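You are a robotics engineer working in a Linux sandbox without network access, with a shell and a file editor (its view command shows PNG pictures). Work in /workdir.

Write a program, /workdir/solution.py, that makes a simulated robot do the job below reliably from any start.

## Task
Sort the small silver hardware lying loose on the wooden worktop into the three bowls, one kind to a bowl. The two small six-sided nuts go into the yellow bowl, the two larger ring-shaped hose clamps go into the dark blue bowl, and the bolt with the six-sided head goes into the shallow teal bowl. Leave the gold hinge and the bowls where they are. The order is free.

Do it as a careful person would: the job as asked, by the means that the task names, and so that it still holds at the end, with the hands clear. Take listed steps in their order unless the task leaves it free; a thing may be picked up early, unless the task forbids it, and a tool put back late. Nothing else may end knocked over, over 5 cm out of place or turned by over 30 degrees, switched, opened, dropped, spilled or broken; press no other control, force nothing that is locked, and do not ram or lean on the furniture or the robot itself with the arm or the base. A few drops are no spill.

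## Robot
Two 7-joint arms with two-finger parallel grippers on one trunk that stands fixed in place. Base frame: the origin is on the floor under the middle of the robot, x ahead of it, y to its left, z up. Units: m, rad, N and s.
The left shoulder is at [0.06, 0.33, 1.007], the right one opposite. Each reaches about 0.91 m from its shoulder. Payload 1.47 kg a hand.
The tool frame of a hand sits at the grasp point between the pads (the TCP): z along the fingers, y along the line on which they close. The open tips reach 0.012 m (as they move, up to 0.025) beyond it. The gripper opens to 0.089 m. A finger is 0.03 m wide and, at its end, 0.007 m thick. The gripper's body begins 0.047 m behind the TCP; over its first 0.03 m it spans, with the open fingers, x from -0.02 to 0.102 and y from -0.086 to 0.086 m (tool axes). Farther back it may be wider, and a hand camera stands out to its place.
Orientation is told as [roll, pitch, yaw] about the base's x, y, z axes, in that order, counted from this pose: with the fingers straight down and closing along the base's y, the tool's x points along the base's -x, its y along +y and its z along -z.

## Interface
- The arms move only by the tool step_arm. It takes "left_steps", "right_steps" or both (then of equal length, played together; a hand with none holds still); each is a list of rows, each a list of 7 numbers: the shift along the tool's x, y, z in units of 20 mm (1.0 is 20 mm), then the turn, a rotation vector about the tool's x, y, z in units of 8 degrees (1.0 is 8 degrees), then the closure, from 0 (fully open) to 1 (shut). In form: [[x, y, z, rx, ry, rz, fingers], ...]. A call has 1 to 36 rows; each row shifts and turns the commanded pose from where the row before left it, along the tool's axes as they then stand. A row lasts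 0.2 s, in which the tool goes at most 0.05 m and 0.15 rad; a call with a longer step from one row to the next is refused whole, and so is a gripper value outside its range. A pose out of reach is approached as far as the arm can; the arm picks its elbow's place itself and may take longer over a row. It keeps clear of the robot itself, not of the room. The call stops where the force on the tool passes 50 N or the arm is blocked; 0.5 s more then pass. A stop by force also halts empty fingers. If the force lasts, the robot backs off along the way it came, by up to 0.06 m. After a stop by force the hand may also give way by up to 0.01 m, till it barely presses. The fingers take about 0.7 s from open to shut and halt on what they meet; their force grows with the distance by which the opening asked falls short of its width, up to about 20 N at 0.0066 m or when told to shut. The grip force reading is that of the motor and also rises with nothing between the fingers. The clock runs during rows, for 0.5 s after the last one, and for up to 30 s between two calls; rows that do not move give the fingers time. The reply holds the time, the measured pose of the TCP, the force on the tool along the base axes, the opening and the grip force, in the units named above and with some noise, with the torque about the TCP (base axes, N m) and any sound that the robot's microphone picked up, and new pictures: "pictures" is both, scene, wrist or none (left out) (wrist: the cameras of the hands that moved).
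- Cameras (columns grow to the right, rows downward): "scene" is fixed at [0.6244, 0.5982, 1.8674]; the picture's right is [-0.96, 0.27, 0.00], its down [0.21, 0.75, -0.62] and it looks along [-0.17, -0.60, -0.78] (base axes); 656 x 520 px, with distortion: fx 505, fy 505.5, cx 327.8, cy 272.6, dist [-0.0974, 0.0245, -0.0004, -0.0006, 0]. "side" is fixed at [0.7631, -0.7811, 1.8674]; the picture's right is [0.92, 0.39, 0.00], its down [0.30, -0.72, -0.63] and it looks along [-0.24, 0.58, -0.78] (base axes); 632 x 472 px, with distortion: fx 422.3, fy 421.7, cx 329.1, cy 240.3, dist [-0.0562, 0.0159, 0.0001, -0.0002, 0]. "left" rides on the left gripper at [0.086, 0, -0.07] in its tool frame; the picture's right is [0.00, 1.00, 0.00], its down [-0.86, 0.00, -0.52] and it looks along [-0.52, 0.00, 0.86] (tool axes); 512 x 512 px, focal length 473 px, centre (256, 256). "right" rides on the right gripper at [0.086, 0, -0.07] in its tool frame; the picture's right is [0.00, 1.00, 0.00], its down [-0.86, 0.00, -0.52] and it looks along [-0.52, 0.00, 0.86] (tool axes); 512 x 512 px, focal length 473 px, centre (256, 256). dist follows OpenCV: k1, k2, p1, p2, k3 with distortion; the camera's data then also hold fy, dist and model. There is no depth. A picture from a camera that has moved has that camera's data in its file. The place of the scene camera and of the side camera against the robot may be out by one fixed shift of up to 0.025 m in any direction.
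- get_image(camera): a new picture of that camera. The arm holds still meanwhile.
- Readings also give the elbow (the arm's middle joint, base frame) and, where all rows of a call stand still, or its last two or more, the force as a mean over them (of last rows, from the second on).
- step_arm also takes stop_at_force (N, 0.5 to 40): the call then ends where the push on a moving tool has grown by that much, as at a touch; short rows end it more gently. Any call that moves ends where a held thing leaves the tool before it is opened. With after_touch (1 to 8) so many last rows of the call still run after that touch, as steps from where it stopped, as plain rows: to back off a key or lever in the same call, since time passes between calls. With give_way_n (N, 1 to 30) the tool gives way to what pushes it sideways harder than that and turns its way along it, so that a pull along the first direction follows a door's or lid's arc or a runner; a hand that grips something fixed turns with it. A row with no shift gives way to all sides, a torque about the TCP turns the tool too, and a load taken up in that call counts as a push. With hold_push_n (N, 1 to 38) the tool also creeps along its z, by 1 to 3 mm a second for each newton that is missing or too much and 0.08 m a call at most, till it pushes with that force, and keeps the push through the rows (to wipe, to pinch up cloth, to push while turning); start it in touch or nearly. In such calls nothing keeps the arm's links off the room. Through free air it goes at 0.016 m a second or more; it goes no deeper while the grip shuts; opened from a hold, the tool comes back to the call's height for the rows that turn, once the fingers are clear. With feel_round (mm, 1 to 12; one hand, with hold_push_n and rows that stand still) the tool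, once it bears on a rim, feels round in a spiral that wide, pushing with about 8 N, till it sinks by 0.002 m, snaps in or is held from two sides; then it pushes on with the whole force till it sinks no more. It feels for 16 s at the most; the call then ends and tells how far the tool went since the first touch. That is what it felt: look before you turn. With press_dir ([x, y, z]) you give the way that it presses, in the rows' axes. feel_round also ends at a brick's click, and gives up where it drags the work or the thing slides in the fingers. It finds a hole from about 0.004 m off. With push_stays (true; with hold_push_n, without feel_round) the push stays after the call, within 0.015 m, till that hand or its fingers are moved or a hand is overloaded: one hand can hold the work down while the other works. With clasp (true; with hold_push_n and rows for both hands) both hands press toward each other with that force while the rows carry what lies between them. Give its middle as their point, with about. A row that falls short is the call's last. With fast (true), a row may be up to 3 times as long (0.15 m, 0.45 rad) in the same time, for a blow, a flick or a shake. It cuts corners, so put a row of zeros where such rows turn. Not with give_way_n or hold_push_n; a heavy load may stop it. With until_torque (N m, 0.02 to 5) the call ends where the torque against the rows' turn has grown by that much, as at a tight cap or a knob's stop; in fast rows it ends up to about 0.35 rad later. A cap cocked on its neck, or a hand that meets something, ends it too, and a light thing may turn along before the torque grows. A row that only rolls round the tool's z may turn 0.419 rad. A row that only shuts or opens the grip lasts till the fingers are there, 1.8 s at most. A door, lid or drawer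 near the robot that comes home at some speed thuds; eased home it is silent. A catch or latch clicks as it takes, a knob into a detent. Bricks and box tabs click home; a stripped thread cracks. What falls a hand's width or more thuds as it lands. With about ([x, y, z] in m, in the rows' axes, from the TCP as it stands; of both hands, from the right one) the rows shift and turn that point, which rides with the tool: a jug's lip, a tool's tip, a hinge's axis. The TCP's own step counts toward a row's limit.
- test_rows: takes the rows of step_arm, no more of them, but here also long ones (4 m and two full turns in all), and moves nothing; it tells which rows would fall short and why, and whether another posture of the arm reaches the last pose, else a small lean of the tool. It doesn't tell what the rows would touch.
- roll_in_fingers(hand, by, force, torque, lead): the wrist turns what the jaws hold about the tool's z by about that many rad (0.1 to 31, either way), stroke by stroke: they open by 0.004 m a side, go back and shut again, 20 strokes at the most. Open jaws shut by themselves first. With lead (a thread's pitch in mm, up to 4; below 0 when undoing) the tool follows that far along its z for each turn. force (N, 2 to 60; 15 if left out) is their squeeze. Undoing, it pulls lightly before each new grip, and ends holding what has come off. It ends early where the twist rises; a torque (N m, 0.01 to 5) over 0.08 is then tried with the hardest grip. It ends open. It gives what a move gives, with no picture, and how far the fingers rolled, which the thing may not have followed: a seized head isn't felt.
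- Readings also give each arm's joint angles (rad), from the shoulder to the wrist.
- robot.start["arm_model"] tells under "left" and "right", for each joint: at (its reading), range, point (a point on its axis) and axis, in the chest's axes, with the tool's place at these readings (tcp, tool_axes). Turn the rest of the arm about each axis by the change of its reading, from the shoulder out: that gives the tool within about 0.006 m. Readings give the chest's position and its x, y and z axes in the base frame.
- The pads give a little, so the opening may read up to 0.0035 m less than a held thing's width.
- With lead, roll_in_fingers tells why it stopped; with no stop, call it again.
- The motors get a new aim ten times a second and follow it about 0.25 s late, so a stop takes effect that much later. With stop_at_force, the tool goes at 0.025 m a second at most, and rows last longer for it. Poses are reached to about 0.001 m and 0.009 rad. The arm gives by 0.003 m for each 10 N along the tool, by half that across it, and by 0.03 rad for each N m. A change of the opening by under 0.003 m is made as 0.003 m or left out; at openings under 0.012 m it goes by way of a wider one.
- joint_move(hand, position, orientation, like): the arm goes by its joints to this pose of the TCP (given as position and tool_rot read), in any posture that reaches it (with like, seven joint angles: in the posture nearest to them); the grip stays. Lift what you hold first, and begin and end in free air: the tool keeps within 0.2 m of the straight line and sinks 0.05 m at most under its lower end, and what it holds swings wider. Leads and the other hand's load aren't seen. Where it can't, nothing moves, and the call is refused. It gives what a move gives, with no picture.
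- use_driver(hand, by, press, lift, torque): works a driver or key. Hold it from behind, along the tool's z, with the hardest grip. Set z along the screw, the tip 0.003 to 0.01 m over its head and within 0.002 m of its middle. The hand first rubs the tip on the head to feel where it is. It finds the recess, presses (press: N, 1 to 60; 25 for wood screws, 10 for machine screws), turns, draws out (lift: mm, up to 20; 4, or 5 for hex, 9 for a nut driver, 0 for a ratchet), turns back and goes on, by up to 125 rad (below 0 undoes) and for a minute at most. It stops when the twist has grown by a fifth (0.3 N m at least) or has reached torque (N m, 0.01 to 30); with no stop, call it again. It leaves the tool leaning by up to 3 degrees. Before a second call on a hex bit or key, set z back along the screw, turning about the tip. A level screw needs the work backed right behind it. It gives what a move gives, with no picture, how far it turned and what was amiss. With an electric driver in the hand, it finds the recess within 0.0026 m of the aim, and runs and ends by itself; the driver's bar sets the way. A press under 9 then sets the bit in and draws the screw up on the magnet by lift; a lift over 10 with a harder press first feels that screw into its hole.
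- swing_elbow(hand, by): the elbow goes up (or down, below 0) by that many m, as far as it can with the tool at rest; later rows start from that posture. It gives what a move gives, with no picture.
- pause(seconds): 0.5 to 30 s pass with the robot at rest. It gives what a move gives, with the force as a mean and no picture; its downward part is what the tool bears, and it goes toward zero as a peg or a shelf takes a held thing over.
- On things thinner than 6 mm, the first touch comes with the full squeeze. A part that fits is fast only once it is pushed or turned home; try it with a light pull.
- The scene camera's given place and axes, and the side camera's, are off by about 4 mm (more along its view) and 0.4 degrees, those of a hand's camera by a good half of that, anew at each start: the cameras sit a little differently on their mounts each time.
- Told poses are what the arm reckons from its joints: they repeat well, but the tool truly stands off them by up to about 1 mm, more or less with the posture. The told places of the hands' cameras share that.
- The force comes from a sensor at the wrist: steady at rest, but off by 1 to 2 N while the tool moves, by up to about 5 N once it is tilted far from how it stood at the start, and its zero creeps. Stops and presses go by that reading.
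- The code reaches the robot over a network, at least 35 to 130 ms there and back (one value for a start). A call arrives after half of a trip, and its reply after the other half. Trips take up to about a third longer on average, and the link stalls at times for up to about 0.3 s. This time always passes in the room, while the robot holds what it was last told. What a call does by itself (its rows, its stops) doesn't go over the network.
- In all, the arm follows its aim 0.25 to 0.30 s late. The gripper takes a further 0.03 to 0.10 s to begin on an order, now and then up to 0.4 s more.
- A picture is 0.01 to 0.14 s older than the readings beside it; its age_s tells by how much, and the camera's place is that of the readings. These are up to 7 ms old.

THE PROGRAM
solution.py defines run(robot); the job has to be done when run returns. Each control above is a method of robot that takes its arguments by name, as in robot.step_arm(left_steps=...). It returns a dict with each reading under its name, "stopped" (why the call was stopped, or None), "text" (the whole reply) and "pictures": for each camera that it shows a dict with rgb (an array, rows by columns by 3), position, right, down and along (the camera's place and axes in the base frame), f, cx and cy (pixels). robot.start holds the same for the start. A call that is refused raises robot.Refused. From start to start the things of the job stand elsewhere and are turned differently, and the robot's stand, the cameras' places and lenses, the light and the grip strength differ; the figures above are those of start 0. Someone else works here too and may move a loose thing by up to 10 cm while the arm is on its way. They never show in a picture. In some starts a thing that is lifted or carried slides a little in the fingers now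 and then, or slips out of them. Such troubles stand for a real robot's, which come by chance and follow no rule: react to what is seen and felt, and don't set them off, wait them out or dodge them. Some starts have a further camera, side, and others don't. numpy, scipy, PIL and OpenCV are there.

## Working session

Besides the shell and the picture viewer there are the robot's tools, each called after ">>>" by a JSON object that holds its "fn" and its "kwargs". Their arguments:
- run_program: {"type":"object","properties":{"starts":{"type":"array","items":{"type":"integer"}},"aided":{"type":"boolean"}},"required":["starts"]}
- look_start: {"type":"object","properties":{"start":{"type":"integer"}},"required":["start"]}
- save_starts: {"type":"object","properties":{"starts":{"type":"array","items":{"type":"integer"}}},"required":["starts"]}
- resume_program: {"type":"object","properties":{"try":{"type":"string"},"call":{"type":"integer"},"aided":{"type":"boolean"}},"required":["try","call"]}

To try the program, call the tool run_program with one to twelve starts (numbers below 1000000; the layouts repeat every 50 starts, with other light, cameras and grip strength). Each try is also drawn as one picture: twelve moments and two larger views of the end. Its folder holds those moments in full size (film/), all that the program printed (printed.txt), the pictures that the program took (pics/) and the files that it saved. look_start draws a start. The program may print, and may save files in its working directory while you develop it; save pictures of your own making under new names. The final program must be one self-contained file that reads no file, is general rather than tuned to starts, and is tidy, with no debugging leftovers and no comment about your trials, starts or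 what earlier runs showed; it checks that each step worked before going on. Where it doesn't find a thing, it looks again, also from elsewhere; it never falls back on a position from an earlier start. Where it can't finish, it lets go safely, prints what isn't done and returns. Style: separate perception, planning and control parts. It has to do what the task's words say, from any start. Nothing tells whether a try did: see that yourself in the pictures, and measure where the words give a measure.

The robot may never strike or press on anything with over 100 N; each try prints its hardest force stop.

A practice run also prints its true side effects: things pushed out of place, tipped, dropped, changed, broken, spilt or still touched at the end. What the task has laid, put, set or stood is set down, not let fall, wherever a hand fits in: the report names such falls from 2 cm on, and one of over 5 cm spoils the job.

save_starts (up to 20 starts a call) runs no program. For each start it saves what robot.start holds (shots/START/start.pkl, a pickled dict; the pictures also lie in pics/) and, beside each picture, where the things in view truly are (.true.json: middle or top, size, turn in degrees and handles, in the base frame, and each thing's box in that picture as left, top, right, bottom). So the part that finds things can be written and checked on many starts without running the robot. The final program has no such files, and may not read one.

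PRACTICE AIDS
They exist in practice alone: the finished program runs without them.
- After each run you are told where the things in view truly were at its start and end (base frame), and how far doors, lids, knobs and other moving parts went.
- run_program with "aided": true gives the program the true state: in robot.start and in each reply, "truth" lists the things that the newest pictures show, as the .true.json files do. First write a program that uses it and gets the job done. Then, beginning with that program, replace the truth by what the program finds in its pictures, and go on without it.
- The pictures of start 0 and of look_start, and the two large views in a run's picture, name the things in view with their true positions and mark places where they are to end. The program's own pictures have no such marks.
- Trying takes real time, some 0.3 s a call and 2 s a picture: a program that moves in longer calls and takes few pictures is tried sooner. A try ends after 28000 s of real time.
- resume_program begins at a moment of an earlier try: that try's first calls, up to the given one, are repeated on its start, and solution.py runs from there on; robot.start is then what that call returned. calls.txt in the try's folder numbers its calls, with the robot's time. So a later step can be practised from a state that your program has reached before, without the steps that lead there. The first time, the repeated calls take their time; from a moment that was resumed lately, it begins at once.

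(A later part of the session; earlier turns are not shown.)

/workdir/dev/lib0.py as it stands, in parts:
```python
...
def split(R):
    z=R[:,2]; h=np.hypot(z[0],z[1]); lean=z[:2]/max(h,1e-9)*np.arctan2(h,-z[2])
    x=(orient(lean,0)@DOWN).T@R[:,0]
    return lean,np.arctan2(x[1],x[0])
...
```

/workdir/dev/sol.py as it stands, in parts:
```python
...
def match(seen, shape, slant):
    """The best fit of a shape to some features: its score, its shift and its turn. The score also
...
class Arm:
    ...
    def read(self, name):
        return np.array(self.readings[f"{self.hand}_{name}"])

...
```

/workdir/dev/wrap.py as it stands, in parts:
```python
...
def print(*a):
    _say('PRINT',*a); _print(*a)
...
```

```bash
cd /workdir/dev; cat > lg.py <<'E'
import sys,re
# lg.py run [first last] : short log
L=open(f'/workdir/runs/{sys.argv[1]}/log.txt').read().split('\n'); a,b=(int(sys.argv[2]),int(sys.argv[3])) if len(sys.argv)>3 else (0,9999); n=0; bw=None
full=len(sys.argv)>4
for l in L:
    m=re.match(r'(\d+) ',l)
    if m: n=int(m[1])
    if not a<=n<=b: continue
    if ' PIC ' in l:
        if 'survey' in l and n<40: continue
        print(l[:150] if not l.endswith('[]') else l[:-7]); continue
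    if m and not full and not ('stopped' in l and 'TOUCH' not in l) and 'travel' not in l: continue
    if m: l=re.sub(r' F \[.*?\]','',l); l=re.sub(r' ez \S+','',l)
    k=re.search(r" \{'yellow.*?\}",l)
    if k:
        if k[0]==bw: l=l.replace(k[0],'')
        bw=k[0]
    print(l.replace("'","").replace(', ',',')[:260])
E
python lg.py 010_start10 60 175
```

```text
   TOUCH -0.0
   RELEASE 0.1 {at: [0.7605,-0.0039,0.9762],lean: [0.34,0.16],spin: 0.44,op: 0.031,cost: 0.22}
64 131.1 put/travel r 11 p [0.7429,-0.0116,1.0579] w 0.0159 q [0.3,0.8,0.3,0.8,-0.3,1.1,0.1] 
65 put PIC [('bolt', [0.739, -0.015, 1.036], -155.0, 11), ('hinge', [0.79, 0.254, 0.945], -60.0, 0)]
   SEEN 0.3 [] {yellow: [0.533,0.105],blue: [0.53,-0.114],teal: [0.76,-0.004]}
   RELEASE 0.1 {at: [0.7605,-0.0039,0.9762],lean: [0.34,0.16],spin: 0.44,op: 0.031,cost: 0.22}
   TOUCH 0.0005
69 put/set_down PIC [('bolt', [0.756, -0.008, 0.956], -155.0, 8)]
74 put PIC [('bolt', [0.755, -0.009, 0.953], -155.0, 1)]
   SEEN 0.3 [(bolt2,[0.7532,-0.0071],-155,0.78,teal)]
   CHOOSE 7.1 (right,[(clamp1,[0.7553,-0.3529],196,0.64,None)],blue)
75 155.8 line_up/travel r 16 p [0.7494,-0.3545,1.0525] w 0.054 q [-0.1,0.7,0.2,0.8,-0.1,1.4,-0.3] 
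76 line_up/sight
   SEEN 0.3 [(clamp1,[0.7553,-0.3538],-166,0.89,None)]
79 line_up/sight
   SEEN 0.3 [(clamp1,[0.7565,-0.3542],-165,0.97,None)]
   GRASP 0.7 {at: [0.7535,-0.3543,0.9672],lean: [0.07,0.02],spin: 0.25,op: 0.054,cost: 0.12}
   TOUCH -0.0001
   RELEASE 2.5 {at: [0.5503,-0.109,0.9724],lean: [0.14,0.06],spin: 0.42,op: 0.05,cost: 0.45}
85 174.7 put/travel r 15 p [0.5436,-0.1117,1.0565] w 0.0352 q [0.1,0.1,0.4,1.8,-0.0,1.2,0.0] 
86 put PIC [('clamp', [0.544, -0.113, 1.035], -155.0, 5)]
   SEEN 0.9 []
   RELEASE 2.5 {at: [0.5503,-0.109,0.9724],lean: [0.14,0.06],spin: 0.42,op: 0.05,cost: 0.45}
   TOUCH 0.001
90 put/set_down PIC [('clamp', [0.55, -0.11, 0.952], -155.0, 4), ('hinge', [0.79, 0.254, 0.945], -60.0, 0)]
95 put PIC [('clamp', [0.551, -0.11, 0.95], -155.0, 0)]
   SEEN 0.8 [(clamp1,[0.5548,-0.107],-159,0.7,blue)]
   CHOOSE 9.1 (left,[(nut0,[0.6784,0.3335],42,0.93,None)],yellow)
96 205.4 take_turn/rest/travel r 21 p [0.4185,-0.4991,1.2706] w 0.0603 q [-0.3,-0.3,-0.1,1.6,-0.1,1.6,0.0] 
97 210.0 line_up/travel l 17 p [0.6782,0.3334,1.0516] w 0.0366 q [-0.1,0.6,0.2,1.0,-0.1,1.5,0.3] 
98 line_up/sight PIC [('hinge', [0.79, 0.254, 0.945], -60.0, 0)]
   SEEN 0.3 [(nut0,[0.679,0.3333],-138,0.92,None)]
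101 line_up/sight
   SEEN 0.3 [(nut0,[0.6796,0.3329],-138,0.96,None)]
   GRASP 0.7 {at: [0.679,0.3333,0.9669],lean: [0.0,0.0],spin: 0.21,op: 0.037,cost: 0.02}
   TOUCH -0.0005
   RELEASE 1.0 {at: [0.5009,0.1138,0.9709],lean: [0.0,-0.0],spin: -0.46,op: 0.033,cost: 0.27}
107 227.6 put/travel l 14 p [0.5001,0.1144,1.0572] w 0.0192 q [0.1,0.0,0.4,1.7,-0.0,1.4,0.0] 
108 put PIC [('nut', [0.497, 0.115, 1.036], 64.0, 1)]
   SEEN 0.2 [(nut0,[0.5588,0.1287],132,0.8,yellow)]
   RELEASE 0.8 {at: [0.5009,0.1138,0.9709],lean: [0.0,-0.0],spin: -0.46,op: 0.033,cost: 0.27}
   TOUCH -0.0003
112 put/set_down PIC [('nut', [0.499, 0.115, 0.95], 64.0, 0)]
117 put PIC [('nut', [0.499, 0.115, 0.949], 64.0, 0)]
   SEEN 0.2 [(nut0,[0.5011,0.1161],182,0.82,yellow),(nut0,[0.5585,0.1284],132,0.77,yellow)]
   CHOOSE 6.8 (left,[(clamp1,[0.6842,0.1944],242,0.78,None)],blue)
118 252.1 line_up/travel l 15 p [0.6842,0.1923,1.0517] w 0.054 q [0.2,0.7,0.1,0.8,-0.1,1.6,1.3] 
119 line_up/sight
   SEEN 0.5 [(clamp1,[0.6839,0.1956],-117,0.52,None),(bolt2,[0.7454,0.1097],189,0.31,None)]
122 line_up/sight
   SEEN 0.1 []
124 259.4 line_up/travel l 3 p [0.6831,0.1952,1.0516] w 0.054 q [0.2,0.7,0.1,0.8,-0.1,1.6,1.3] 
125 line_up/sight
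   SEEN 0.5 [(clamp1,[0.684,0.1949],-117,0.47,None)]
   GRASP 1.5 {at: [0.6835,0.194,0.9661],lean: [0.0,0.0],spin: 1.11,op: 0.054,cost: 0.13}
   TOUCH -0.0002
   RELEASE 1.8 {at: [0.4995,-0.1227,0.9701],lean: [0.0,0.0],spin: 0.1,op: 0.05,cost: 1.19}
132 277.6 put/travel l 17 p [0.4989,-0.1224,1.0557] w 0.0352 q [0.6,0.6,0.3,0.9,-0.2,1.6,1.0] 
133 put PIC [('clamp', [0.493, -0.123, 1.036], -174.0, 0)]
   SEEN 0.7 [(clamp1,[0.5569,-0.1064],203,0.74,blue)]
   RELEASE 2.5 {at: [0.5076,-0.0919,0.9701],lean: [0.0,-0.0],spin: -0.76,op: 0.05,cost: 1.06}
   RELEASE 2.0 {at: [0.5076,-0.0919,0.9701],lean: [0.0,-0.0],spin: -0.76,op: 0.05,cost: 1.06}
134 285.7 put/travel l 10 p [0.5079,-0.0917,1.0544] w 0.0352 q [0.5,0.6,0.5,1.0,-0.2,1.6,0.1] 
135 put PIC [('clamp', [0.504, -0.088, 1.035], 137.0, 0)]
   SEEN 0.6 [(clamp1,[0.5571,-0.1075],200,0.72,blue)]
   RELEASE 2.6 {at: [0.5076,-0.0919,0.9701],lean: [0.0,-0.0],spin: -0.76,op: 0.05,cost: 1.04}
   TOUCH -0.0003
139 put/set_down PIC [('clamp', [0.503, -0.089, 0.95], 137.0, 1), ('hinge', [0.79, 0.254, 0.945], -60.0, 0)]
   NOT SHOWN blue
141 300.4 put/look_at/travel l 8 p [0.4871,-0.0726,1.1979] w 0.0352 q [0.2,0.0,0.5,1.5,-0.0,1.1,0.0] 
142 put/look_at PIC [('clamp', [0.49, -0.076, 1.178], 137.0, 29)]
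   SEEN 1.1 [(clamp1,[0.5574,-0.1067],205,0.71,blue)]
   RELEASE 2.3 {at: [0.5076,-0.0919,0.9701],lean: [0.0,-0.0],spin: -0.76,op: 0.05,cost: 1.0}
143 306.3 put/travel l 8 p [0.507,-0.0929,1.055] w 0.0352 q [0.5,0.6,0.5,1.1,-0.3,1.6,0.1] 
144 put PIC [('clamp', [0.502, -0.089, 1.036], 137.0, 0)]
   SEEN 0.5 [(clamp1,[0.5573,-0.1072],201,0.7,blue)]
   RELEASE 1.8 {at: [0.5076,-0.0919,0.9701],lean: [0.0,-0.0],spin: -0.76,op: 0.05,cost: 1.03}
   TOUCH -0.0005
148 put/set_down PIC [('clamp', [0.503, -0.087, 0.95], 137.0, 0), ('hinge', [0.79, 0.254, 0.945], -60.0, 0)]
   NOT SHOWN blue
150 319.9 put/look_at/travel l 8 p [0.4887,-0.0733,1.1986] w 0.0352 q [0.3,0.0,0.5,1.5,-0.0,1.1,0.0] 
151 put/look_at PIC [('clamp', [0.491, -0.076, 1.178], 136.0, 29)]
   SEEN 0.6 [(clamp1,[0.557,-0.1067],204,0.68,blue)]
   RELEASE 1.7 {at: [0.5076,-0.0919,0.9701],lean: [0.0,-0.0],spin: -0.76,op: 0.05,cost: 1.03}
152 324.6 put/travel l 8 p [0.5075,-0.0919,1.0543] w 0.0352 q [0.5,0.6,0.5,1.1,-0.3,1.6,0.1] 
153 put PIC [('clamp', [0.503, -0.088, 1.036], 137.0, 1)]
   SEEN 0.5 [(clamp1,[0.5566,-0.1078],202,0.69,blue)]
   RELEASE 1.7 {at: [0.5076,-0.0919,0.9701],lean: [0.0,-0.0],spin: -0.76,op: 0.05,cost: 1.04}
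   TOUCH -0.0003
157 put/set_down PIC [('clamp', [0.503, -0.089, 0.95], 136.0, 1), ('hinge', [0.79, 0.254, 0.945], -60.0, 0)]
   NOT SHOWN blue
159 338.3 put/look_at/travel l 8 p [0.488,-0.0724,1.1978] w 0.0352 q [0.3,0.0,0.5,1.5,-0.0,1.1,0.0] 
160 put/look_at PIC [('clamp', [0.491, -0.076, 1.178], 137.0, 29)]
   SEEN 0.8 [(clamp1,[0.5571,-0.1067],202,0.62,blue)]
   RELEASE 2.1 {at: [0.5076,-0.0919,0.9701],lean: [0.0,-0.0],spin: -0.76,op: 0.05,cost: 1.05}
161 343.7 put/travel l 8 p [0.5065,-0.0922,1.0552] w 0.0352 q [0.5,0.6,0.5,1.0,-0.2,1.6,0.1] 
162 put PIC [('clamp', [0.502, -0.088, 1.036], 137.0, 0)]
   SEEN 0.4 [(clamp1,[0.5568,-0.1074],200,0.71,blue)]
   RELEASE 1.7 {at: [0.5076,-0.0919,0.9701],lean: [0.0,-0.0],spin: -0.76,op: 0.05,cost: 1.06}
   TOUCH -0.0005
166 put/set_down PIC [('clamp', [0.503, -0.088, 0.95], 137.0, 0), ('hinge', [0.79, 0.254, 0.945], -60.0, 0)]
   NOT SHOWN blue
168 357.4 put/look_at/travel l 8 p [0.4875,-0.073,1.198] w 0.0352 q [0.3,0.0,0.5,1.5,-0.0,1.1,0.0] 
169 put/look_at PIC [('clamp', [0.49, -0.076, 1.178], 137.0, 29)]
   SEEN 0.6 [(clamp1,[0.5578,-0.1072],198,0.65,blue)]
170 361.4 put_back/travel l 12 p [0.4396,-0.2617,1.0533] w 0.0352 q [0.7,0.8,0.6,0.8,-0.3,1.4,-0.3] 
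   TOUCH 0.0007
```

```bash
cd /workdir/dev; wc -l src/*.py; cat src/00_head.py src/10_view.py
```

```text
  171 src/00_head.py
  271 src/10_view.py
  230 src/20_parts.py
  102 src/30_world.py
  242 src/40_plan.py
  129 src/50_control.py
  263 src/60_task.py
 1408 total
"""Sort two nuts, two hose clamps and a bolt from the worktop into three coloured bowls.

Perception: the hand cameras give the worktop, the bowls, the clutter and the parts.
Planning:   reachable, collision-free poses and routes for looking, gripping and setting down.
Control:    straight tool moves, guarded touches and the fingers.
Task:       survey, then look / grip / carry / set down part by part, checking each step.
"""
from contextlib import contextmanager, suppress
from dataclasses import dataclass, field
from functools import lru_cache
from itertools import product

import cv2
import numpy as np
from scipy import fft, ndimage, optimize
from scipy.spatial.transform import Rotation

HANDS = ("left", "right")
UP = np.array([0.0, 0.0, 1.0])

# The job: how many parts there are of each kind, and the bowl that takes them.
COUNT = {"nut": 2, "clamp": 2, "bolt": 1}
GOAL = {"nut": "yellow", "clamp": "blue", "bolt": "teal"}

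# Outer walls of the bowls from foot to rim, as (radius, height); their floors are flat.
DEEP_WALL = ((0.076, 0.000), (0.088, 0.012), (0.099, 0.070))
SHALLOW_WALL = ((0.102, 0.000), (0.107, 0.008), (0.1235, 0.056))
WALL = {"yellow": DEEP_WALL, "blue": DEEP_WALL, "teal": SHALLOW_WALL}
BOWL_THICKNESS = 0.004

# The grid on which other things on the worktop are mapped, and how high it goes.
CELL = 0.008
CLUTTER_HEIGHT = 0.24

# The hand, in its tool frame.
CAMERA_AT = np.array([0.0855, 0.0, -0.0701])
CAMERA_AXES = np.array([[0.0, 1.0, 0.0], [-0.8559, 0.0, -0.5172], [-0.5172, 0.0, 0.8559]])
FULL_OPENING = 0.0888
PAD_HALF_WIDTH = 0.015
PAD_THICKNESS = 0.007
BODY_BOXES = np.array([
    [[-0.024, -0.052, -0.085], [0.030, 0.052, -0.046]],
    [[-0.038, -0.052, -0.160], [0.038, 0.052, -0.085]],
    [[-0.057, -0.016, -0.119], [0.000, 0.016, -0.081]],
    [[0.030, -0.008, -0.128], [0.090, 0.008, -0.085]],
    [[0.079, -0.016, -0.097], [0.110, 0.016, -0.064]],
])

# The arm: its wrist joint lies behind the TCP and off the tool's axis, toward the shoulder.
UPPER_ARM, FOREARM, LINK_RADIUS = 0.298, 0.351, 0.05
WRIST_BACK, WRIST_ASIDE = 0.247, 0.076
MOST_REACH = 0.92       # level distance from the shoulder
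MOST_LEAN = 1.2         # of the tool from straight down
MOST_TURN = 2.2         # of the camera from pointing away from the shoulder

# How the work is done.
SURVEYS = (             # rows of (camera x, camera z, lean) and columns of (left y, right y)
    (((0.52, 1.38, 0.54), (0.70, 1.36, 0.75), (0.56, 1.38, 1.12)), ((0.56, -0.10), (0.34, -0.34), (0.10, -0.56))),
    (((0.46, 1.34, 0.60), (0.62, 1.34, 0.60), (0.70, 1.36, 1.00)), ((0.56, 0.0), (0.44, -0.22), (0.22, -0.44), (0.0, -0.56))),
)
LEAST_SCORE = 0.3       # of a match that counts as a part
AGAIN_SCORE = 0.2       # of one that confirms a part where it is known to be
SAME_PLACE = 0.018      # within which two sightings are of one thing
TRAVEL_HEIGHT = 0.125   # of the TCP over the worktop
TIP_GAP = 0.0012        # under the fingertips as they grip
RELEASE_PLAY = 0.014    # by which the fingers open to let go
TOUCH_FORCE = 3.0
ROUNDS = 4              # of surveying and sorting
MOVES = 14              # in a round
TRIES = 5               # at one place


# =====================================================================================
# Geometry
# =====================================================================================

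def unit(angle):
    return np.stack([np.cos(angle), np.sin(angle)], axis=-1)


def wrap(angle, period=2 * np.pi):
    return (angle + period / 2) % period - period / 2


def bearing(vector):
    return float(np.arctan2(vector[1], vector[0]))


def direction(vector):
    return vector / max(np.linalg.norm(vector), 1e-12)


def turned(points, angle):
    """Points turned about the z axis."""
    return points @ cv2.Rodrigues(angle * UP)[0].T


def apart(a, b):
    """Level distance between points."""
    return np.linalg.norm(np.asarray(a)[..., :2] - np.asarray(b)[..., :2], axis=-1)


def off_segment(points, a, b):
    """Distance of points from the segment between a and b."""
    along = np.clip((points - a) @ (b - a) / ((b - a) @ (b - a)), 0.0, 1.0)
    return np.linalg.norm(points - a - along[:, None] * (b - a), axis=1)


def tool_axes(lean, spin):
    """Axes of a tool that points down with its camera at bearing `spin` and is then tipped so
    that its fingers point toward the level vector `lean`, by as many rad as that is long."""
    cos, sin = np.cos(spin), np.sin(spin)
    tipped = cv2.Rodrigues(np.array([lean[1], -lean[0], 0.0]))[0]
    return tipped @ np.array([[cos, sin, 0.0], [sin, -cos, 0.0], [0.0, 0.0, -1.0]])


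@dataclass
class Pose:
    """A pose of the TCP; see tool_axes."""
    at: np.ndarray
    lean: np.ndarray
    spin: float

    def __post_init__(self):
        self.at, self.lean = np.array(self.at, float), np.array(self.lean, float)
        self.axes = tool_axes(self.lean, self.spin)

    @staticmethod
    def from_axes(at, axes):
        level = np.hypot(*axes[:2, 2])
        lean = axes[:2, 2] / max(level, 1e-9) * np.arctan2(level, -axes[2, 2])
        x = tool_axes(lean, 0.0).T @ axes[:, 0]
        return Pose(at, lean, np.arctan2(-x[1], x[0]))

    def shifted(self, by):
        return Pose(self.at + by, self.lean, self.spin)

    def point(self, local):
        return self.at + np.asarray(local) @ self.axes.T

    def local(self, points):
        return (points - self.at) @ self.axes

    def toward(self, goal, step, turn):
        """Poses from here to the goal that are at most `step` m and `turn` rad apart."""
        shift, tip, spin = goal.at - self.at, goal.lean - self.lean, goal.spin - self.spin
        count = int(max(np.linalg.norm(shift) / step, (np.linalg.norm(tip) + abs(spin)) / turn)) + 1
        return [Pose(self.at + t * shift, self.lean + t * tip, self.spin + t * spin)
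                for t in np.arange(1, count + 1) / count]


def tip_reach(opening):
    """How far the fingertips stand beyond the TCP: they swing on links 0.055 m long."""
    return np.sqrt(0.055 ** 2 - (opening / 2 - 0.009) ** 2) - 0.030


def finger_boxes(opening):
    """One finger from its tip to its knuckle, as (low, high) corners in the tool frame."""
    boxes = np.array([
        [[-PAD_HALF_WIDTH, 0.0, -0.011], [PAD_HALF_WIDTH, PAD_THICKNESS, 0.0]],
        [[-PAD_HALF_WIDTH, 0.0, -0.042], [PAD_HALF_WIDTH, 0.0135, -0.011]],
        [[-0.013, -0.002, -0.072], [0.013, 0.022, -0.042]],
        [[-0.008, 0.022, -0.080], [0.008, 0.036, -0.049]],
        [[-0.008, 0.036, -0.088], [0.008, 0.051, -0.058]],
    ])
    return boxes + [0.0, opening / 2, tip_reach(opening)]


def box_corners(box):
    return np.array([[x, y, z] for x in box[:, 0] for y in box[:, 1] for z in box[:, 2]])


# =====================================================================================
# Perception: pictures
# =====================================================================================

class View:
    """A hand camera's picture. `offset` is how far the camera truly sits from its told place,
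    along the picture's right, down and viewing direction."""

    def __init__(self, picture, offset, opening, loaded=False):
        self.rgb = np.ascontiguousarray(picture["rgb"], dtype=np.uint8)
        self.axes = np.array([picture[name] for name in ("right", "down", "along")], float)
        self.origin = np.asarray(picture["position"], float) + offset @ self.axes
        self.focal, self.centre = picture["f"], np.array([picture["cx"], picture["cy"]])
        self.log = np.log(cv2.GaussianBlur(self.rgb.astype(np.float32), (0, 0), 0.7) + 8.0)
        self.open = self._past_fingers(offset, opening, loaded)

    def _past_fingers(self, offset, opening, loaded):
        """The pixels that neither the fingers nor their load hide."""
        mask = np.full(self.rgb.shape[:2], 255, np.uint8)
        load = [np.array([[-0.04, 0.0, 0.0], [0.03, opening / 2, 0.034]])] if loaded else []
        for box, side in product([*finger_boxes(opening), *load], (1, -1)):
            pixels = hand_pixels(box_corners(box) * [1, side, 1], offset, self.focal, self.centre)
            cv2.fillConvexPoly(mask, cv2.convexHull(pixels.astype(np.int32)), 0)
        return cv2.erode(mask, disc(6), borderValue=0) > 0

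    def pixels(self, points):
        local = (np.asarray(points) - self.origin) @ self.axes.T
        return self.centre + self.focal * local[..., :2] / np.maximum(local[..., 2:], 1e-6)

    def rays(self, pixels):
        flat = (np.asarray(pixels, float) - self.centre) / self.focal
        return flat @ self.axes[:2] + self.axes[2]

    def on_plane(self, pixels, z):
        rays = self.rays(pixels)
        return self.origin + rays * (z - self.origin[2]) / np.minimum(rays[..., 2:], -1e-3)

    def sample(self, mask, points):
        """The mask's value where the points are seen; False outside the picture."""
        column, row = np.moveaxis(np.rint(np.clip(self.pixels(points), -1, 1e4)).astype(int), -1, 0)
        inside = (column >= 0) & (row >= 0) & (column < mask.shape[1]) & (row < mask.shape[0])
        return inside & mask[np.where(inside, row, 0), np.where(inside, column, 0)]

    def share(self, mask, among, points):
        """Of the points that are seen in the mask `among`, the share that is also in `mask`."""
        return self.sample(mask & among, points).sum() / max(self.sample(among, points).sum(), len(points) / 4)

    def silhouette(self, points):
        """The pixels that a convex thing with these points covers."""
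        mask = np.zeros(self.rgb.shape[:2], np.uint8)
        points = points[(points - self.origin) @ self.axes[2] > 0.02]
        if len(points):
            cv2.fillConvexPoly(mask, cv2.convexHull(self.pixels(points).astype(np.int32)), 1)
        return mask > 0

    def from_above(self, image, grid):
        """The image resampled at a grid of points in space."""
        pixels = self.pixels(grid).astype(np.float32)
        return cv2.remap(image, pixels[..., 0], pixels[..., 1], cv2.INTER_LINEAR,
                         borderMode=cv2.BORDER_REPLICATE)


def disc(radius):
    return cv2.getStructuringElement(cv2.MORPH_ELLIPSE, (2 * radius + 1, 2 * radius + 1))


def opened(mask, radius):
    return cv2.morphologyEx(mask.astype(np.uint8), cv2.MORPH_OPEN, disc(radius)) > 0


def grown(mask, radius):
    return cv2.dilate(mask.astype(np.uint8), disc(radius)) > 0


def level_grid(xs, ys, z):
    """Points on a level plane, with x along the columns and y along the rows."""
    x, y = np.meshgrid(xs, ys)
    return np.stack([x, y, np.full_like(x, z)], axis=-1)


def circle(centre, radius):
    """Points on a level circle."""
    return centre + np.pad(radius * unit(np.arange(36) * np.pi / 18), ((0, 0), (0, 1)))


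def hand_pixels(points, offset, focal, centre):
    """Where points of the tool frame appear in that hand's own camera."""
    local = (points - CAMERA_AT) @ CAMERA_AXES.T - np.asarray(offset)[..., None, :]
    return centre + focal * local[..., :2] / local[..., 2:]


def camera_offset(pictures, opening):
    """How far a hand camera sits from its told place, found from the outline of the open fingers,
    which is the one thing that stays dark in all of its pictures."""
    brightest = np.max([p["rgb"].max(axis=2) for p in pictures], axis=0).astype(np.float32)
    finger = 1.0 - np.clip((brightest - 45.0) / 60.0, 0.0, 1.0)
    focal, centre = pictures[0]["f"], np.array([pictures[0]["cx"], pictures[0]["cy"]])
    y, z, x = opening / 2, tip_reach(opening), PAD_HALF_WIDTH
    edges = [((x - 0.004, y, z), (0.004 - x, y, z), (0, 0.0004, 0)),
             ((-x, y, z - 0.004), (-x, y, z - 0.012), (0.0004, 0, 0)),
             ((x, y + 0.002, z), (x, y + 0.004, z), (-0.0004, 0, -0.0004))]
    outline = np.vstack([np.linspace(a, b, 12) for a, b, _ in edges])
    inward = np.repeat([d for _, _, d in edges], 12, axis=0)
    outline += 2 * inward                       # blur eats into a dark outline
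    outline, inward = (np.vstack([v, v * [1, -1, 1]]) for v in (outline, inward))

    def contrast(offsets, band):
        def darkness(points):
            pixels = hand_pixels(points, offsets, focal, centre)
            return ndimage.map_coordinates(finger, [pixels[..., 1], pixels[..., 0]], order=1, mode="nearest")
        return sum(darkness(outline + k * inward) - darkness(outline - k * inward)
                   for k in (band / 2, band)).mean(axis=-1) / 2

    offset = np.zeros(3)
    for step, band in ((0.001, 4.0), (0.0002, 1.0)):
        steps = np.arange(-10, 11) * step
        offsets = offset + np.stack(np.meshgrid(steps, steps, steps * 1.5), axis=-1).reshape(-1, 3)
        scores = contrast(offsets, band)
        offset = offsets[np.argmax(scores)]
    return offset if scores.max() > 0.4 else np.zeros(3)


# =====================================================================================
# Perception: bowls, worktop and clutter
# =====================================================================================

def colour_mask(view, colour):
    red, green, blue = np.moveaxis(view.log, -1, 0)
    if colour == "yellow":
        return (green - blue > 1.0) & (red - green < 0.55) & (red > green - 0.05)
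    if colour == "blue":
        return (blue - green > 0.28) & (blue - red > 0.3)
    return (green - red > 0.5) & (blue - green < 0.28)


def tinted(view, colour):
    """Pixels that may belong to a bowl of that colour, even where glare makes it pale."""
    red, green, blue = np.moveaxis(view.log, -1, 0)
    if colour == "yellow":
        return (green - blue > 0.6) & (red > green - 0.05)
    if colour == "blue":
        return (blue - green > 0.1) & (green - red < 2 * (blue - green) + 0.1)
    return (green - red > 0.2) & (blue - green < 0.28)


@dataclass
class Outline:
    """Lines of sight that graze a bowl, and beside each one that passes a little inside it."""
    origins: np.ndarray
    rays: np.ndarray
    inner: np.ndarray

    def at_height(self, z, inner=False):
        rays = self.inner if inner else self.rays
        return self.origins[:, :2] + rays[:, :2] * (z - self.origins[:, 2:]) / rays[:, 2:]

    def misses(self, colour, centre, table):
        """By how much each line passes outside a bowl that stands at `centre`."""
        return np.min([apart(self.at_height(table + h), centre) - r for r, h in WALL[colour]], axis=0)

    def vote(self, colour, table):
        """The centre that most of the outline agrees on, and how many points do."""
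        radius, height = WALL[colour][-1]
        edge = self.at_height(table + height)
        inward = self.at_height(table + height, inner=True) - edge
        centres = edge + radius * inward / np.linalg.norm(inward, axis=1, keepdims=True)
        votes = (apart(centres[::2, None], centres[None]) < 0.015).sum(axis=1)
        return centres[::2][np.argmax(votes)], votes.max()


def bowl_outline(views, colour):
    """The outline of the large patches of a colour, or None where there is too little of it."""
    found = []
    for view in views:
        mask = ndimage.binary_fill_holes(opened(colour_mask(view, colour), 2)).astype(np.uint8)
        soft = cv2.GaussianBlur(mask.astype(np.float32), (0, 0), 5)
        slope = np.dstack([cv2.Sobel(soft, -1, 1, 0), cv2.Sobel(soft, -1, 0, 1)])
        for contour in cv2.findContours(mask, cv2.RETR_EXTERNAL, cv2.CHAIN_APPROX_NONE)[0]:
            if cv2.contourArea(contour) > 6000:
                pixels = contour[::5, 0]
                pixels = pixels[view.open[pixels[:, 1], pixels[:, 0]]]
                inward = slope[pixels[:, 1], pixels[:, 0]]
                inward /= np.linalg.norm(inward, axis=1, keepdims=True) + 1e-9
                rows = np.hstack([np.tile(view.origin, (len(pixels), 1)),
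                                  view.rays(pixels), view.rays(pixels + inward)])
                found.extend(rows[(rows[:, 5] < -0.3) & inward.any(axis=1)])
    return Outline(*np.hsplit(np.array(found), 3)) if len(found) >= 30 else None


def fit_bowl(outline, colour, table, degrees):
    """The centre of a bowl, or None unless so many degrees of its outline fit."""
    def misses(centre):
        return outline.misses(colour, centre, table)

    centre = optimize.least_squares(misses, outline.vote(colour, table)[0], loss="cauchy", f_scale=0.002).x
    arc = outline.at_height(table + WALL[colour][-1][1])[np.abs(misses(centre)) < 0.004] - centre
    sectors = np.unique(np.arctan2(arc[:, 1], arc[:, 0]) // np.radians(10))
    return centre if 10 * len(sectors) >= degrees else None


def worktop_height(outlines, lowest, highest):
    """The height of the plane on which the bowls stand, from their rims seen from several places."""
    table = max(np.arange(lowest, highest, 0.015),
                key=lambda z: sum(outline.vote(colour, z)[1] for colour, outline in outlines.items()))

    def misses(values):
        return np.concatenate([outline.misses(colour, values[2 * i:2 * i + 2], values[-1])
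                               for i, (colour, outline) in enumerate(outlines.items())])

    guess = np.concatenate([outline.vote(colour, table)[0] for colour, outline in outlines.items()] + [[table]])
    return optimize.least_squares(misses, guess, loss="cauchy", f_scale=0.002).x[-1]



def wall_points(colour, centre, table, inset=0.0):
    """Points all over the outer wall of a bowl, or so far inside it."""
    radii, heights = np.transpose(np.subtract(WALL[colour], (inset, 0.0)))
    ring = unit(np.linspace(0, 2 * np.pi, 90, endpoint=False))
    return np.vstack([np.column_stack([centre + np.interp(h, heights, radii) * ring, np.full(90, table + h)])
                      for h in np.linspace(0, heights[-1], 9)])


def wood_mask(view, shade):
    """Pixels of bare wood, judged against the wood's colour in this picture. `shade` is how much
    darker they may be, as the logarithm of a ratio."""
    red, green, blue = np.moveaxis(view.log, -1, 0)
    warm, yellow = red - green, green - blue
    likely = view.open & (warm > 0.03) & (warm < 0.35) & (yellow > 0.1) & (yellow < 0.5) & (green > 4.6)
    if likely.mean() < 0.02:
        return likely
    warm, yellow, light = (channel - np.median(channel[likely]) for channel in (warm, yellow, green))
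    return view.open & (warm > -0.3) & (warm < 0.3) & (yellow > -0.14) & (yellow < 0.6) & (light > -shade)


def front_edge(views, table):
    """The x at which the worktop begins: the line with bright wood behind it and none before."""
    xs = np.arange(0.15, 0.8, 0.004)
    grid = level_grid(xs, np.arange(-0.6, 0.6, 0.004), table)
    steps = 0
    for view in views:
        wood, seen = view.sample(wood_mask(view, 0.3), grid), view.sample(view.open, grid)
        steps += (seen[:, 4:] & seen[:, :-4]) * (wood[:, 4:].astype(int) - wood[:, :-4])
    return xs[2 + np.argmax(ndimage.uniform_filter1d(steps.sum(axis=0), 3))]


def find_clutter(views, table, front, bowls):
    """Points that fill whatever stands on the worktop besides the bowls: the columns that begin
    on something other than wood, up to where any picture sees the worktop through them."""
    flat, foreign = [], []
    for view in views:
        dark = (view.rgb.max(axis=2) < 95) & (np.ptp(view.log, axis=2) < 0.7)
        wood = cv2.morphologyEx(wood_mask(view, 1.0).astype(np.uint8), cv2.MORPH_CLOSE, disc(2)) > 0
        mat = grown(opened(dark & view.open, 25), 6)
        bowl = np.any([view.silhouette(wall_points(c, at, table)) for c, at in bowls.items()], axis=0)
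        flat.append(opened(wood | mat, 3))
        foreign.append(opened(view.open & ~wood & ~dark & ~grown(bowl, 8), 2))

    def in_any(masks, points):
        return np.any([view.sample(mask, points) for view, mask in zip(views, masks)], axis=0)

    grid = level_grid(np.arange(front + 0.015, 1.2, CELL), np.arange(-0.85, 0.85, CELL), table + CELL / 2)
    taken = in_any(foreign, grid) & ~in_any(flat, grid)
    for colour, centre in bowls.items():
        taken &= apart(grid, centre) > WALL[colour][-1][0] + 0.015
    columns, points = grid[taken & grown(opened(taken, 2), 4)], []
    for _ in range(int(CLUTTER_HEIGHT / CELL)):
        columns = columns[~in_any(flat, columns) & in_any(foreign, columns)]
        points.append(columns)
        columns = columns + CELL * UP
    return np.vstack(points)
```

```bash
cd /workdir/dev; cat src/20_parts.py src/30_world.py
```

```text
# =====================================================================================
# Perception: parts
# =====================================================================================

def polygon(radius, corners):
    return radius * unit((np.arange(corners) + 0.5) * 2 * np.pi / corners)


def strip(start, end, half_width):
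    return np.array([[start, -half_width], [end, -half_width], [end, half_width], [start, half_width]])


def prism(outline, low, high, bore=0.0):
    """The four-cornered faces of an upright prism; `bore` is the size of its hole against its outline."""
    hole = outline + (1.0 - bore) * (outline.mean(axis=0) - outline)
    rings = [np.column_stack([ring, np.full(len(ring), z)])
             for ring, z in ((outline, low), (outline, high), (hole, high), (hole, low))]
    return np.vstack([np.stack([a, np.roll(a, -1, axis=0), np.roll(b, -1, axis=0), b], axis=1)
                      for a, b in zip(rings, rings[1:] + rings[:1])])


def rested(faces, axes="x", degrees=0):
    """Faces turned about the given axes and set on the ground."""
    faces = faces @ Rotation.from_euler(axes, degrees, degrees=True).as_matrix().T
    return faces - faces[..., 2].min() * UP


@dataclass
class Grip:
    """A way to take a part: the jaws close along a line at `degrees` through the point `x`."""
    degrees: float
    x: float
    width: float
    cost: float = 0.0


@dataclass(eq=False)
class Shape:
    """A kind of part in one of the ways it can rest."""
    kind: str
    faces: np.ndarray
    period: int             # degrees after which it looks the same
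    grips: tuple
    doubt: float = 0.0      # by which it has to match better than the usual shapes

    @property
    def height(self):
        return self.faces[..., 2].max()


NUT = prism(polygon(0.0107, 6), -0.0055, 0.0055, bore=0.53)
CLAMP = np.vstack([prism(polygon(0.019, 32), -0.006, 0.006, bore=0.88),
                   prism(strip(0.018, 0.0257, 0.011), -0.004, 0.004)])
BOLT = np.vstack([prism(polygon(0.0094, 6), -0.0195, -0.012), prism(polygon(0.0048, 8), -0.012, 0.017)])
LYING = (
    Shape("nut", rested(NUT), 60, tuple(Grip(degrees, 0.0, 0.019) for degrees in (0, 60, 120))),
    Shape("clamp", rested(CLAMP), 360, (Grip(90, 0.001, 0.036), Grip(0, 0.004, 0.044, 0.2))),
    Shape("bolt", rested(BOLT, "zy", (90, 98)), 360, (Grip(90, -0.012, 0.017), Grip(0, -0.001, 0.039, 0.5))),
)
STANDING = (            # as a part may come to rest after a fall
    Shape("nut", rested(NUT, "zx", (90, 90)), 180, (Grip(90, 0.0, 0.011), Grip(0, 0.0, 0.021, 0.4)), 0.05),
    Shape("clamp", rested(CLAMP, "x", 90), 360, (Grip(90, 0.002, 0.012), Grip(0, 0.004, 0.044, 0.5)), 0.05),
    Shape("bolt", rested(BOLT), 60, tuple(Grip(degrees, 0.0, 0.016) for degrees in (0, 60, 120)), 0.12),
)

PLANE = 0.0115          # height over the ground of the plane in which parts are matched
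GRAIN = 0.0008          # the size of a pixel there
TEMPLATE_RADIUS = 48
SEARCH_RADIUS = 23
PATCH = 2 * (TEMPLATE_RADIUS + SEARCH_RADIUS + 1)
WEIGHTS = np.array([0.26, 0.6, 0.6, 0.33], np.float32)


def edge_field(image, floor):
    """Per pixel, the direction of the edge there as a doubled angle, so that its sign does not
    count; the vector's length tends to 1 for edges steeper than `floor`."""
    dy, dx = np.gradient(image, axis=(0, 1))
    along, across = (dx * dx - dy * dy).sum(axis=2), (2 * dx * dy).sum(axis=2)
    return np.dstack([along, across]) / ((dx * dx + dy * dy).sum(axis=2) + floor ** 2)[..., None]


def render(shape, degrees, slant):
    """A turned part as a camera sees it whose line of sight runs `slant` along x for each unit
    down. Per pixel of the plane: how squarely the face there looks up, and 1 for any face."""
    size, fine = 2 * TEMPLATE_RADIUS + 1, 3
    eye = 0.25 * np.array([-slant, 0.0, 1.0]) + PLANE * UP
    sights = turned(shape.faces, np.radians(degrees)) - eye
    normals = np.cross(sights[:, 2] - sights[:, 0], sights[:, 3] - sights[:, 1])
    places = eye[:2] + sights[..., :2] * (PLANE - eye[2]) / sights[..., 2:]
    pixels = np.rint(places * fine / GRAIN + (size * fine - 1) / 2).astype(np.int32)
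    facing = np.flatnonzero((normals * sights[:, 0]).sum(axis=1) < -1e-12)
    canvas = np.zeros((size * fine, size * fine, 2), np.float32)
    for face in facing[np.argsort(-np.linalg.norm(sights[facing].mean(axis=1), axis=1))]:
        cv2.fillConvexPoly(canvas, pixels[face], (max(direction(normals[face])[2], 0.0), 1.0))
    return cv2.resize(canvas, (size, size), interpolation=cv2.INTER_AREA)


def template(shape, degrees, slant):
    """Weights for the features (grey, edge, edge, shade) of a part, and the band around it in which
    there is only ground. Faces that look up are grey; steep ones mirror the part's own shadow."""
    def mean_of(mask):
        return mask / mask.sum()

    bright, covered = np.moveaxis(render(shape, degrees, slant), -1, 0)
    outside = cv2.floodFill((covered > 0.5).astype(np.uint8), None, (0, 0), 2)[1] == 2
    away = cv2.distanceTransform(outside.astype(np.uint8), cv2.DIST_L2, 3)
    band = (away > 6) & (away <= 12)
    grey = mean_of(bright) - mean_of((away > 1) & (away <= 6))
    shade = mean_of((away <= 2) * (1.0 - bright)) - mean_of(band)
    edges = edge_field(cv2.GaussianBlur(np.dstack([bright, 0.25 * covered]), (0, 0), 0.6), 0.3)
    return np.dstack([grey, edges / np.hypot(*edges.T).sum(), shade]).astype(np.float32), band


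def spectrum(image):
    return fft.rfft2(np.moveaxis(image, -1, 0), (PATCH, PATCH))


@lru_cache(maxsize=600)
def template_spectrum(shape, degrees, slant):
    return np.conj(spectrum(template(shape, degrees, slant)[0] * WEIGHTS))


def local_median(image, radius):
    """The median of a wide neighbourhood, for values between -2 and 2."""
    coded = np.clip(image * 64 + 128.5, 0, 255).astype(np.uint8)
    return cv2.GaussianBlur((cv2.medianBlur(coded, 2 * radius + 1).astype(np.float32) - 128) / 64, (0, 0), radius / 4)


def grey_and_shade(view, grid, ground, radius):
    """How much greyer (1 for no colour at all) and how much darker than the ground around them
    the points of a grid look, and which of them lie in the mask `ground`."""
    valid = view.sample(ground, grid)
    patch = view.from_above(view.log, grid)
    usual = np.median(patch[valid], axis=0) if valid.any() else np.zeros(3, np.float32)
    patch[~valid] = usual
    tint = usual - usual.mean()
    grey = (usual - patch) @ tint / (tint @ tint + 1e-3)
    shade = (usual - patch).mean(axis=2)
    return grey - local_median(grey, radius), shade - local_median(shade, radius), valid


def features(view, centre, turn, ground):
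    """The picture around a point, seen from above in turned axes, as the templates weigh it."""
    steps = np.arange(-TEMPLATE_RADIUS - SEARCH_RADIUS, TEMPLATE_RADIUS + SEARCH_RADIUS + 1) * GRAIN
    grey, shade, valid = grey_and_shade(view, centre + turned(level_grid(steps, steps, 0.0), turn), ground, 40)
    coarse = max(1.0, np.linalg.norm(view.origin - centre) / view.focal / GRAIN)
    crisp = np.dstack([shade, 0.5 * grey])
    crisp -= cv2.GaussianBlur(crisp, (0, 0), 2.5)
    edges = edge_field(crisp, 0.035 / coarse) * ~grown(~valid, 2)[..., None]
    return np.dstack([np.clip(2.5 * grey, -0.3, 1.0), edges, np.clip(1.5 * shade, 0.0, 1.0)]).astype(np.float32)


@dataclass(eq=False)
class Part:
    shape: Shape
    at: np.ndarray      # on the surface that it lies on
    yaw: float
    score: float
    bowl: str = None    # the bowl that it lies in

    @property
    def kind(self):
        return self.shape.kind

    @property
    def done(self):
        return self.bowl == GOAL[self.kind]

    def near(self, other):
        return apart(self.at, other.at) < SAME_PLACE

    def agrees(self, other):
        return other is not None and apart(self.at, other.at) < 0.005

    def points(self):
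        return self.at + turned(self.shape.faces[:, 0], self.yaw)


def match(seen, shape, slant):
    """The best fit of a shape to some features: its score, its shift and its turn. The score also
    asks for edges on all four sides of the part, and for plain ground around it."""
    waves, shifts = spectrum(seen), 2 * SEARCH_RADIUS + 1

    def fit(degrees, slant_step):
        model = template_spectrum(shape, degrees % shape.period, slant_step * round(slant / slant_step))
        _, score, _, cell = cv2.minMaxLoc(fft.irfft2((waves * model).sum(axis=0))[:shifts, :shifts])
        return score, degrees, cell

    score, degrees, (column, row) = max(fit(degrees, 0.3) for degrees in range(0, shape.period, 15))
    if score > 0.25:
        score, degrees, (column, row) = max(fit(degrees + step, 0.1) for step in range(-6, 7, 3))
    weights, band = template(shape, degrees, slant)
    seen = seen[row:row + len(band), column:column + len(band)]
    down, across = np.indices(band.shape) - TEMPLATE_RADIUS
    quarter = ((np.degrees(np.arctan2(down, across)) - degrees + 45) // 90 % 4).astype(int).ravel()
    found, wanted = (np.bincount(quarter, (weights * other)[..., 1:3].sum(axis=2).ravel())
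                     for other in (seen, weights / (np.hypot(weights[..., 1:2], weights[..., 2:3]) + 1e-9)))
    grey, _, _, shade = cv2.GaussianBlur(seen, (0, 0), 2.5)[band].max(axis=0)
    clutter = max(grey, 0.0) + shade + np.hypot(seen[..., 1], seen[..., 2])[band].mean()
    score += 0.35 * (found / (wanted + 0.03)).min() - 0.2 * clutter
    return score, np.array([column - SEARCH_RADIUS, row - SEARCH_RADIUS, -PLANE / GRAIN]) * GRAIN, np.radians(degrees)


def identify(view, pixel, z, ground, shapes):
    """The part that best explains what is seen near a pixel, resting on the plane at height z."""
    centre = view.on_plane(pixel, z + PLANE)
    turn, slant = bearing(centre - view.origin), apart(centre, view.origin) / (view.origin[2] - centre[2])
    seen, parts = features(view, centre, turn, ground), []
    for shape in shapes:
        score, shift, yaw = match(seen, shape, slant)
        parts.append(Part(shape, centre + turned(shift, turn), yaw + turn, score))
    return max(parts, key=lambda part: part.score - part.shape.doubt)


def blobs(view, z, ground):
    """Pixels at which something small and partly grey stands out from the ground, a plane at height z."""
    step = 0.0015
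    rows, columns = np.nonzero(ground[::8, ::8])
    if len(rows) < 30:
        return []
    extent = view.on_plane(8 * np.column_stack([columns, rows]), z)[:, :2]
    extent = np.clip(extent, view.origin[:2] - 0.5, view.origin[:2] + 0.5)
    grid = level_grid(*(np.arange(c.min() - 0.02, c.max() + 0.02, step) for c in extent.T), z + 0.008)
    grey, shade, valid = grey_and_shade(view, grid, ground, 22)
    stands_out = cv2.morphologyEx(np.clip(2 * grey, 0, 1) + np.clip(1.5 * shade, 0, 1), cv2.MORPH_OPEN, disc(1))
    soft = cv2.GaussianBlur(stands_out, (0, 0), 7)
    peaks = valid & (soft > 0.17) & (soft == cv2.dilate(soft, disc(10)))
    return view.pixels(grid[peaks & grown(stands_out > 0.6, 12) & grown(opened(grey > 0.15, 1), 20)])


# =====================================================================================
# Perception: the world as last seen
# =====================================================================================

@dataclass
class World:
    table: float                # height of the worktop
    front: float                # x of its front edge
    bowls: dict                 # colour -> centre
    clutter: np.ndarray
    parts: list = field(default_factory=list)

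    @staticmethod
    def from_survey(views, shapes):
        outlines = {colour: outline for colour in WALL if (outline := bowl_outline(views, colour))}
        if not outlines:
            return None
        lowest = min(view.origin[2] for view in views)
        table = worktop_height(outlines, lowest - 0.65, lowest - 0.25)
        fits = {colour: fit_bowl(outline, colour, table, 110) for colour, outline in outlines.items()}
        bowls = {colour: centre for colour, centre in fits.items() if centre is not None}
        if not bowls:
            return None
        front = front_edge(views, table)
        world = World(table, front, bowls, find_clutter(views, table, front, bowls))
        world.parts = distinct([part for view in views for part in world.parts_in(view, shapes)])
        return world

    def update(self, view):
        """Take in a new picture, and return the parts that it shows."""
        for colour, known in self.bowls.items():
            outline = bowl_outline([view], colour)
            centre = outline and fit_bowl(outline, colour, self.table, 70)
            if centre is not None and apart(centre, known) > 0.012:
                self.bowls[colour] = centre
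                for part in self.parts:
                    part.at[:2] += (centre - known) * (part.bowl == colour)
        found = distinct(self.parts_in(view, LYING + STANDING))
        worktop = self.grounds(view)[None]

        def gone(part):
            steep = apart(part.at, view.origin) < 0.8 * (view.origin[2] - part.at[2])
            return not part.bowl and steep and view.sample(worktop, part.points()).all()

        self.parts = found + [part for part in self.parts if not gone(part) and not any(map(part.near, found))]
        return found

    def forget(self, part):
        self.parts = [other for other in self.parts if not other.near(part)]

    def level(self, bowl):
        return self.table + (BOWL_THICKNESS if bowl else 0.0)

    def grounds(self, view):
        """The pixels that show the inside of each bowl, and under None those of the worktop."""
        pixels = np.dstack(np.indices(view.open.shape)[::-1])
        masks = {None: view.open & (view.on_plane(pixels, self.table)[..., 0] > self.front + 0.004)}
        for colour, centre in self.bowls.items():
            wall = wall_points(colour, centre, self.table)
            masks[None] &= ~grown(view.silhouette(wall), 4)
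            masks[colour] = view.open & ~grown(~view.silhouette(wall[wall[:, 2] == wall[:, 2].max()]), 6)
        return masks

    def parts_in(self, view, shapes):
        found, wood = [], wood_mask(view, 1.0)
        for bowl, ground in self.grounds(view).items():
            z = self.level(bowl)
            for pixel in blobs(view, z, ground):
                place = view.on_plane(pixel, z + PLANE)
                if bowl:
                    possible = apart(place, self.bowls[bowl]) < WALL[bowl][1][0]
                else:
                    possible = view.share(wood, ground, circle(place, 0.04)) > 0.6
                if possible and apart(place, view.origin) < 1.3 * (view.origin[2] - z):
                    part = identify(view, pixel, z, ground, shapes)
                    part.bowl = bowl
                    known = any(old.near(part) and old.kind == part.kind for old in self.parts)
                    in_sight = view.sample(ground, part.points()).mean() > 0.7
                    if in_sight and part.score > (AGAIN_SCORE if known else LEAST_SCORE):
                        found.append(part)
        return found

    def shows(self, view, bowl, spot):
        """Whether the picture shows the inside of that bowl (or, for None, wood) around a spot."""
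        mask = tinted(view, bowl) if bowl else wood_mask(view, 1.3)
        return view.share(mask, view.open, np.vstack([circle(spot, r) for r in (0.02, 0.03, 0.04)])) > 0.6

    def likeliest(self):
        """Of each kind, as many of the best sightings as there are parts."""
        ranked = sorted(self.parts, key=lambda part: -part.score)
        return [part for kind, count in COUNT.items() for part in [p for p in ranked if p.kind == kind][:count]]


def distinct(parts):
    """Of all sightings of one thing, the best."""
    kept = []
    for part in sorted(parts, key=lambda part: -part.score):
        if not any(map(part.near, kept)):
            kept.append(part)
    return kept
```

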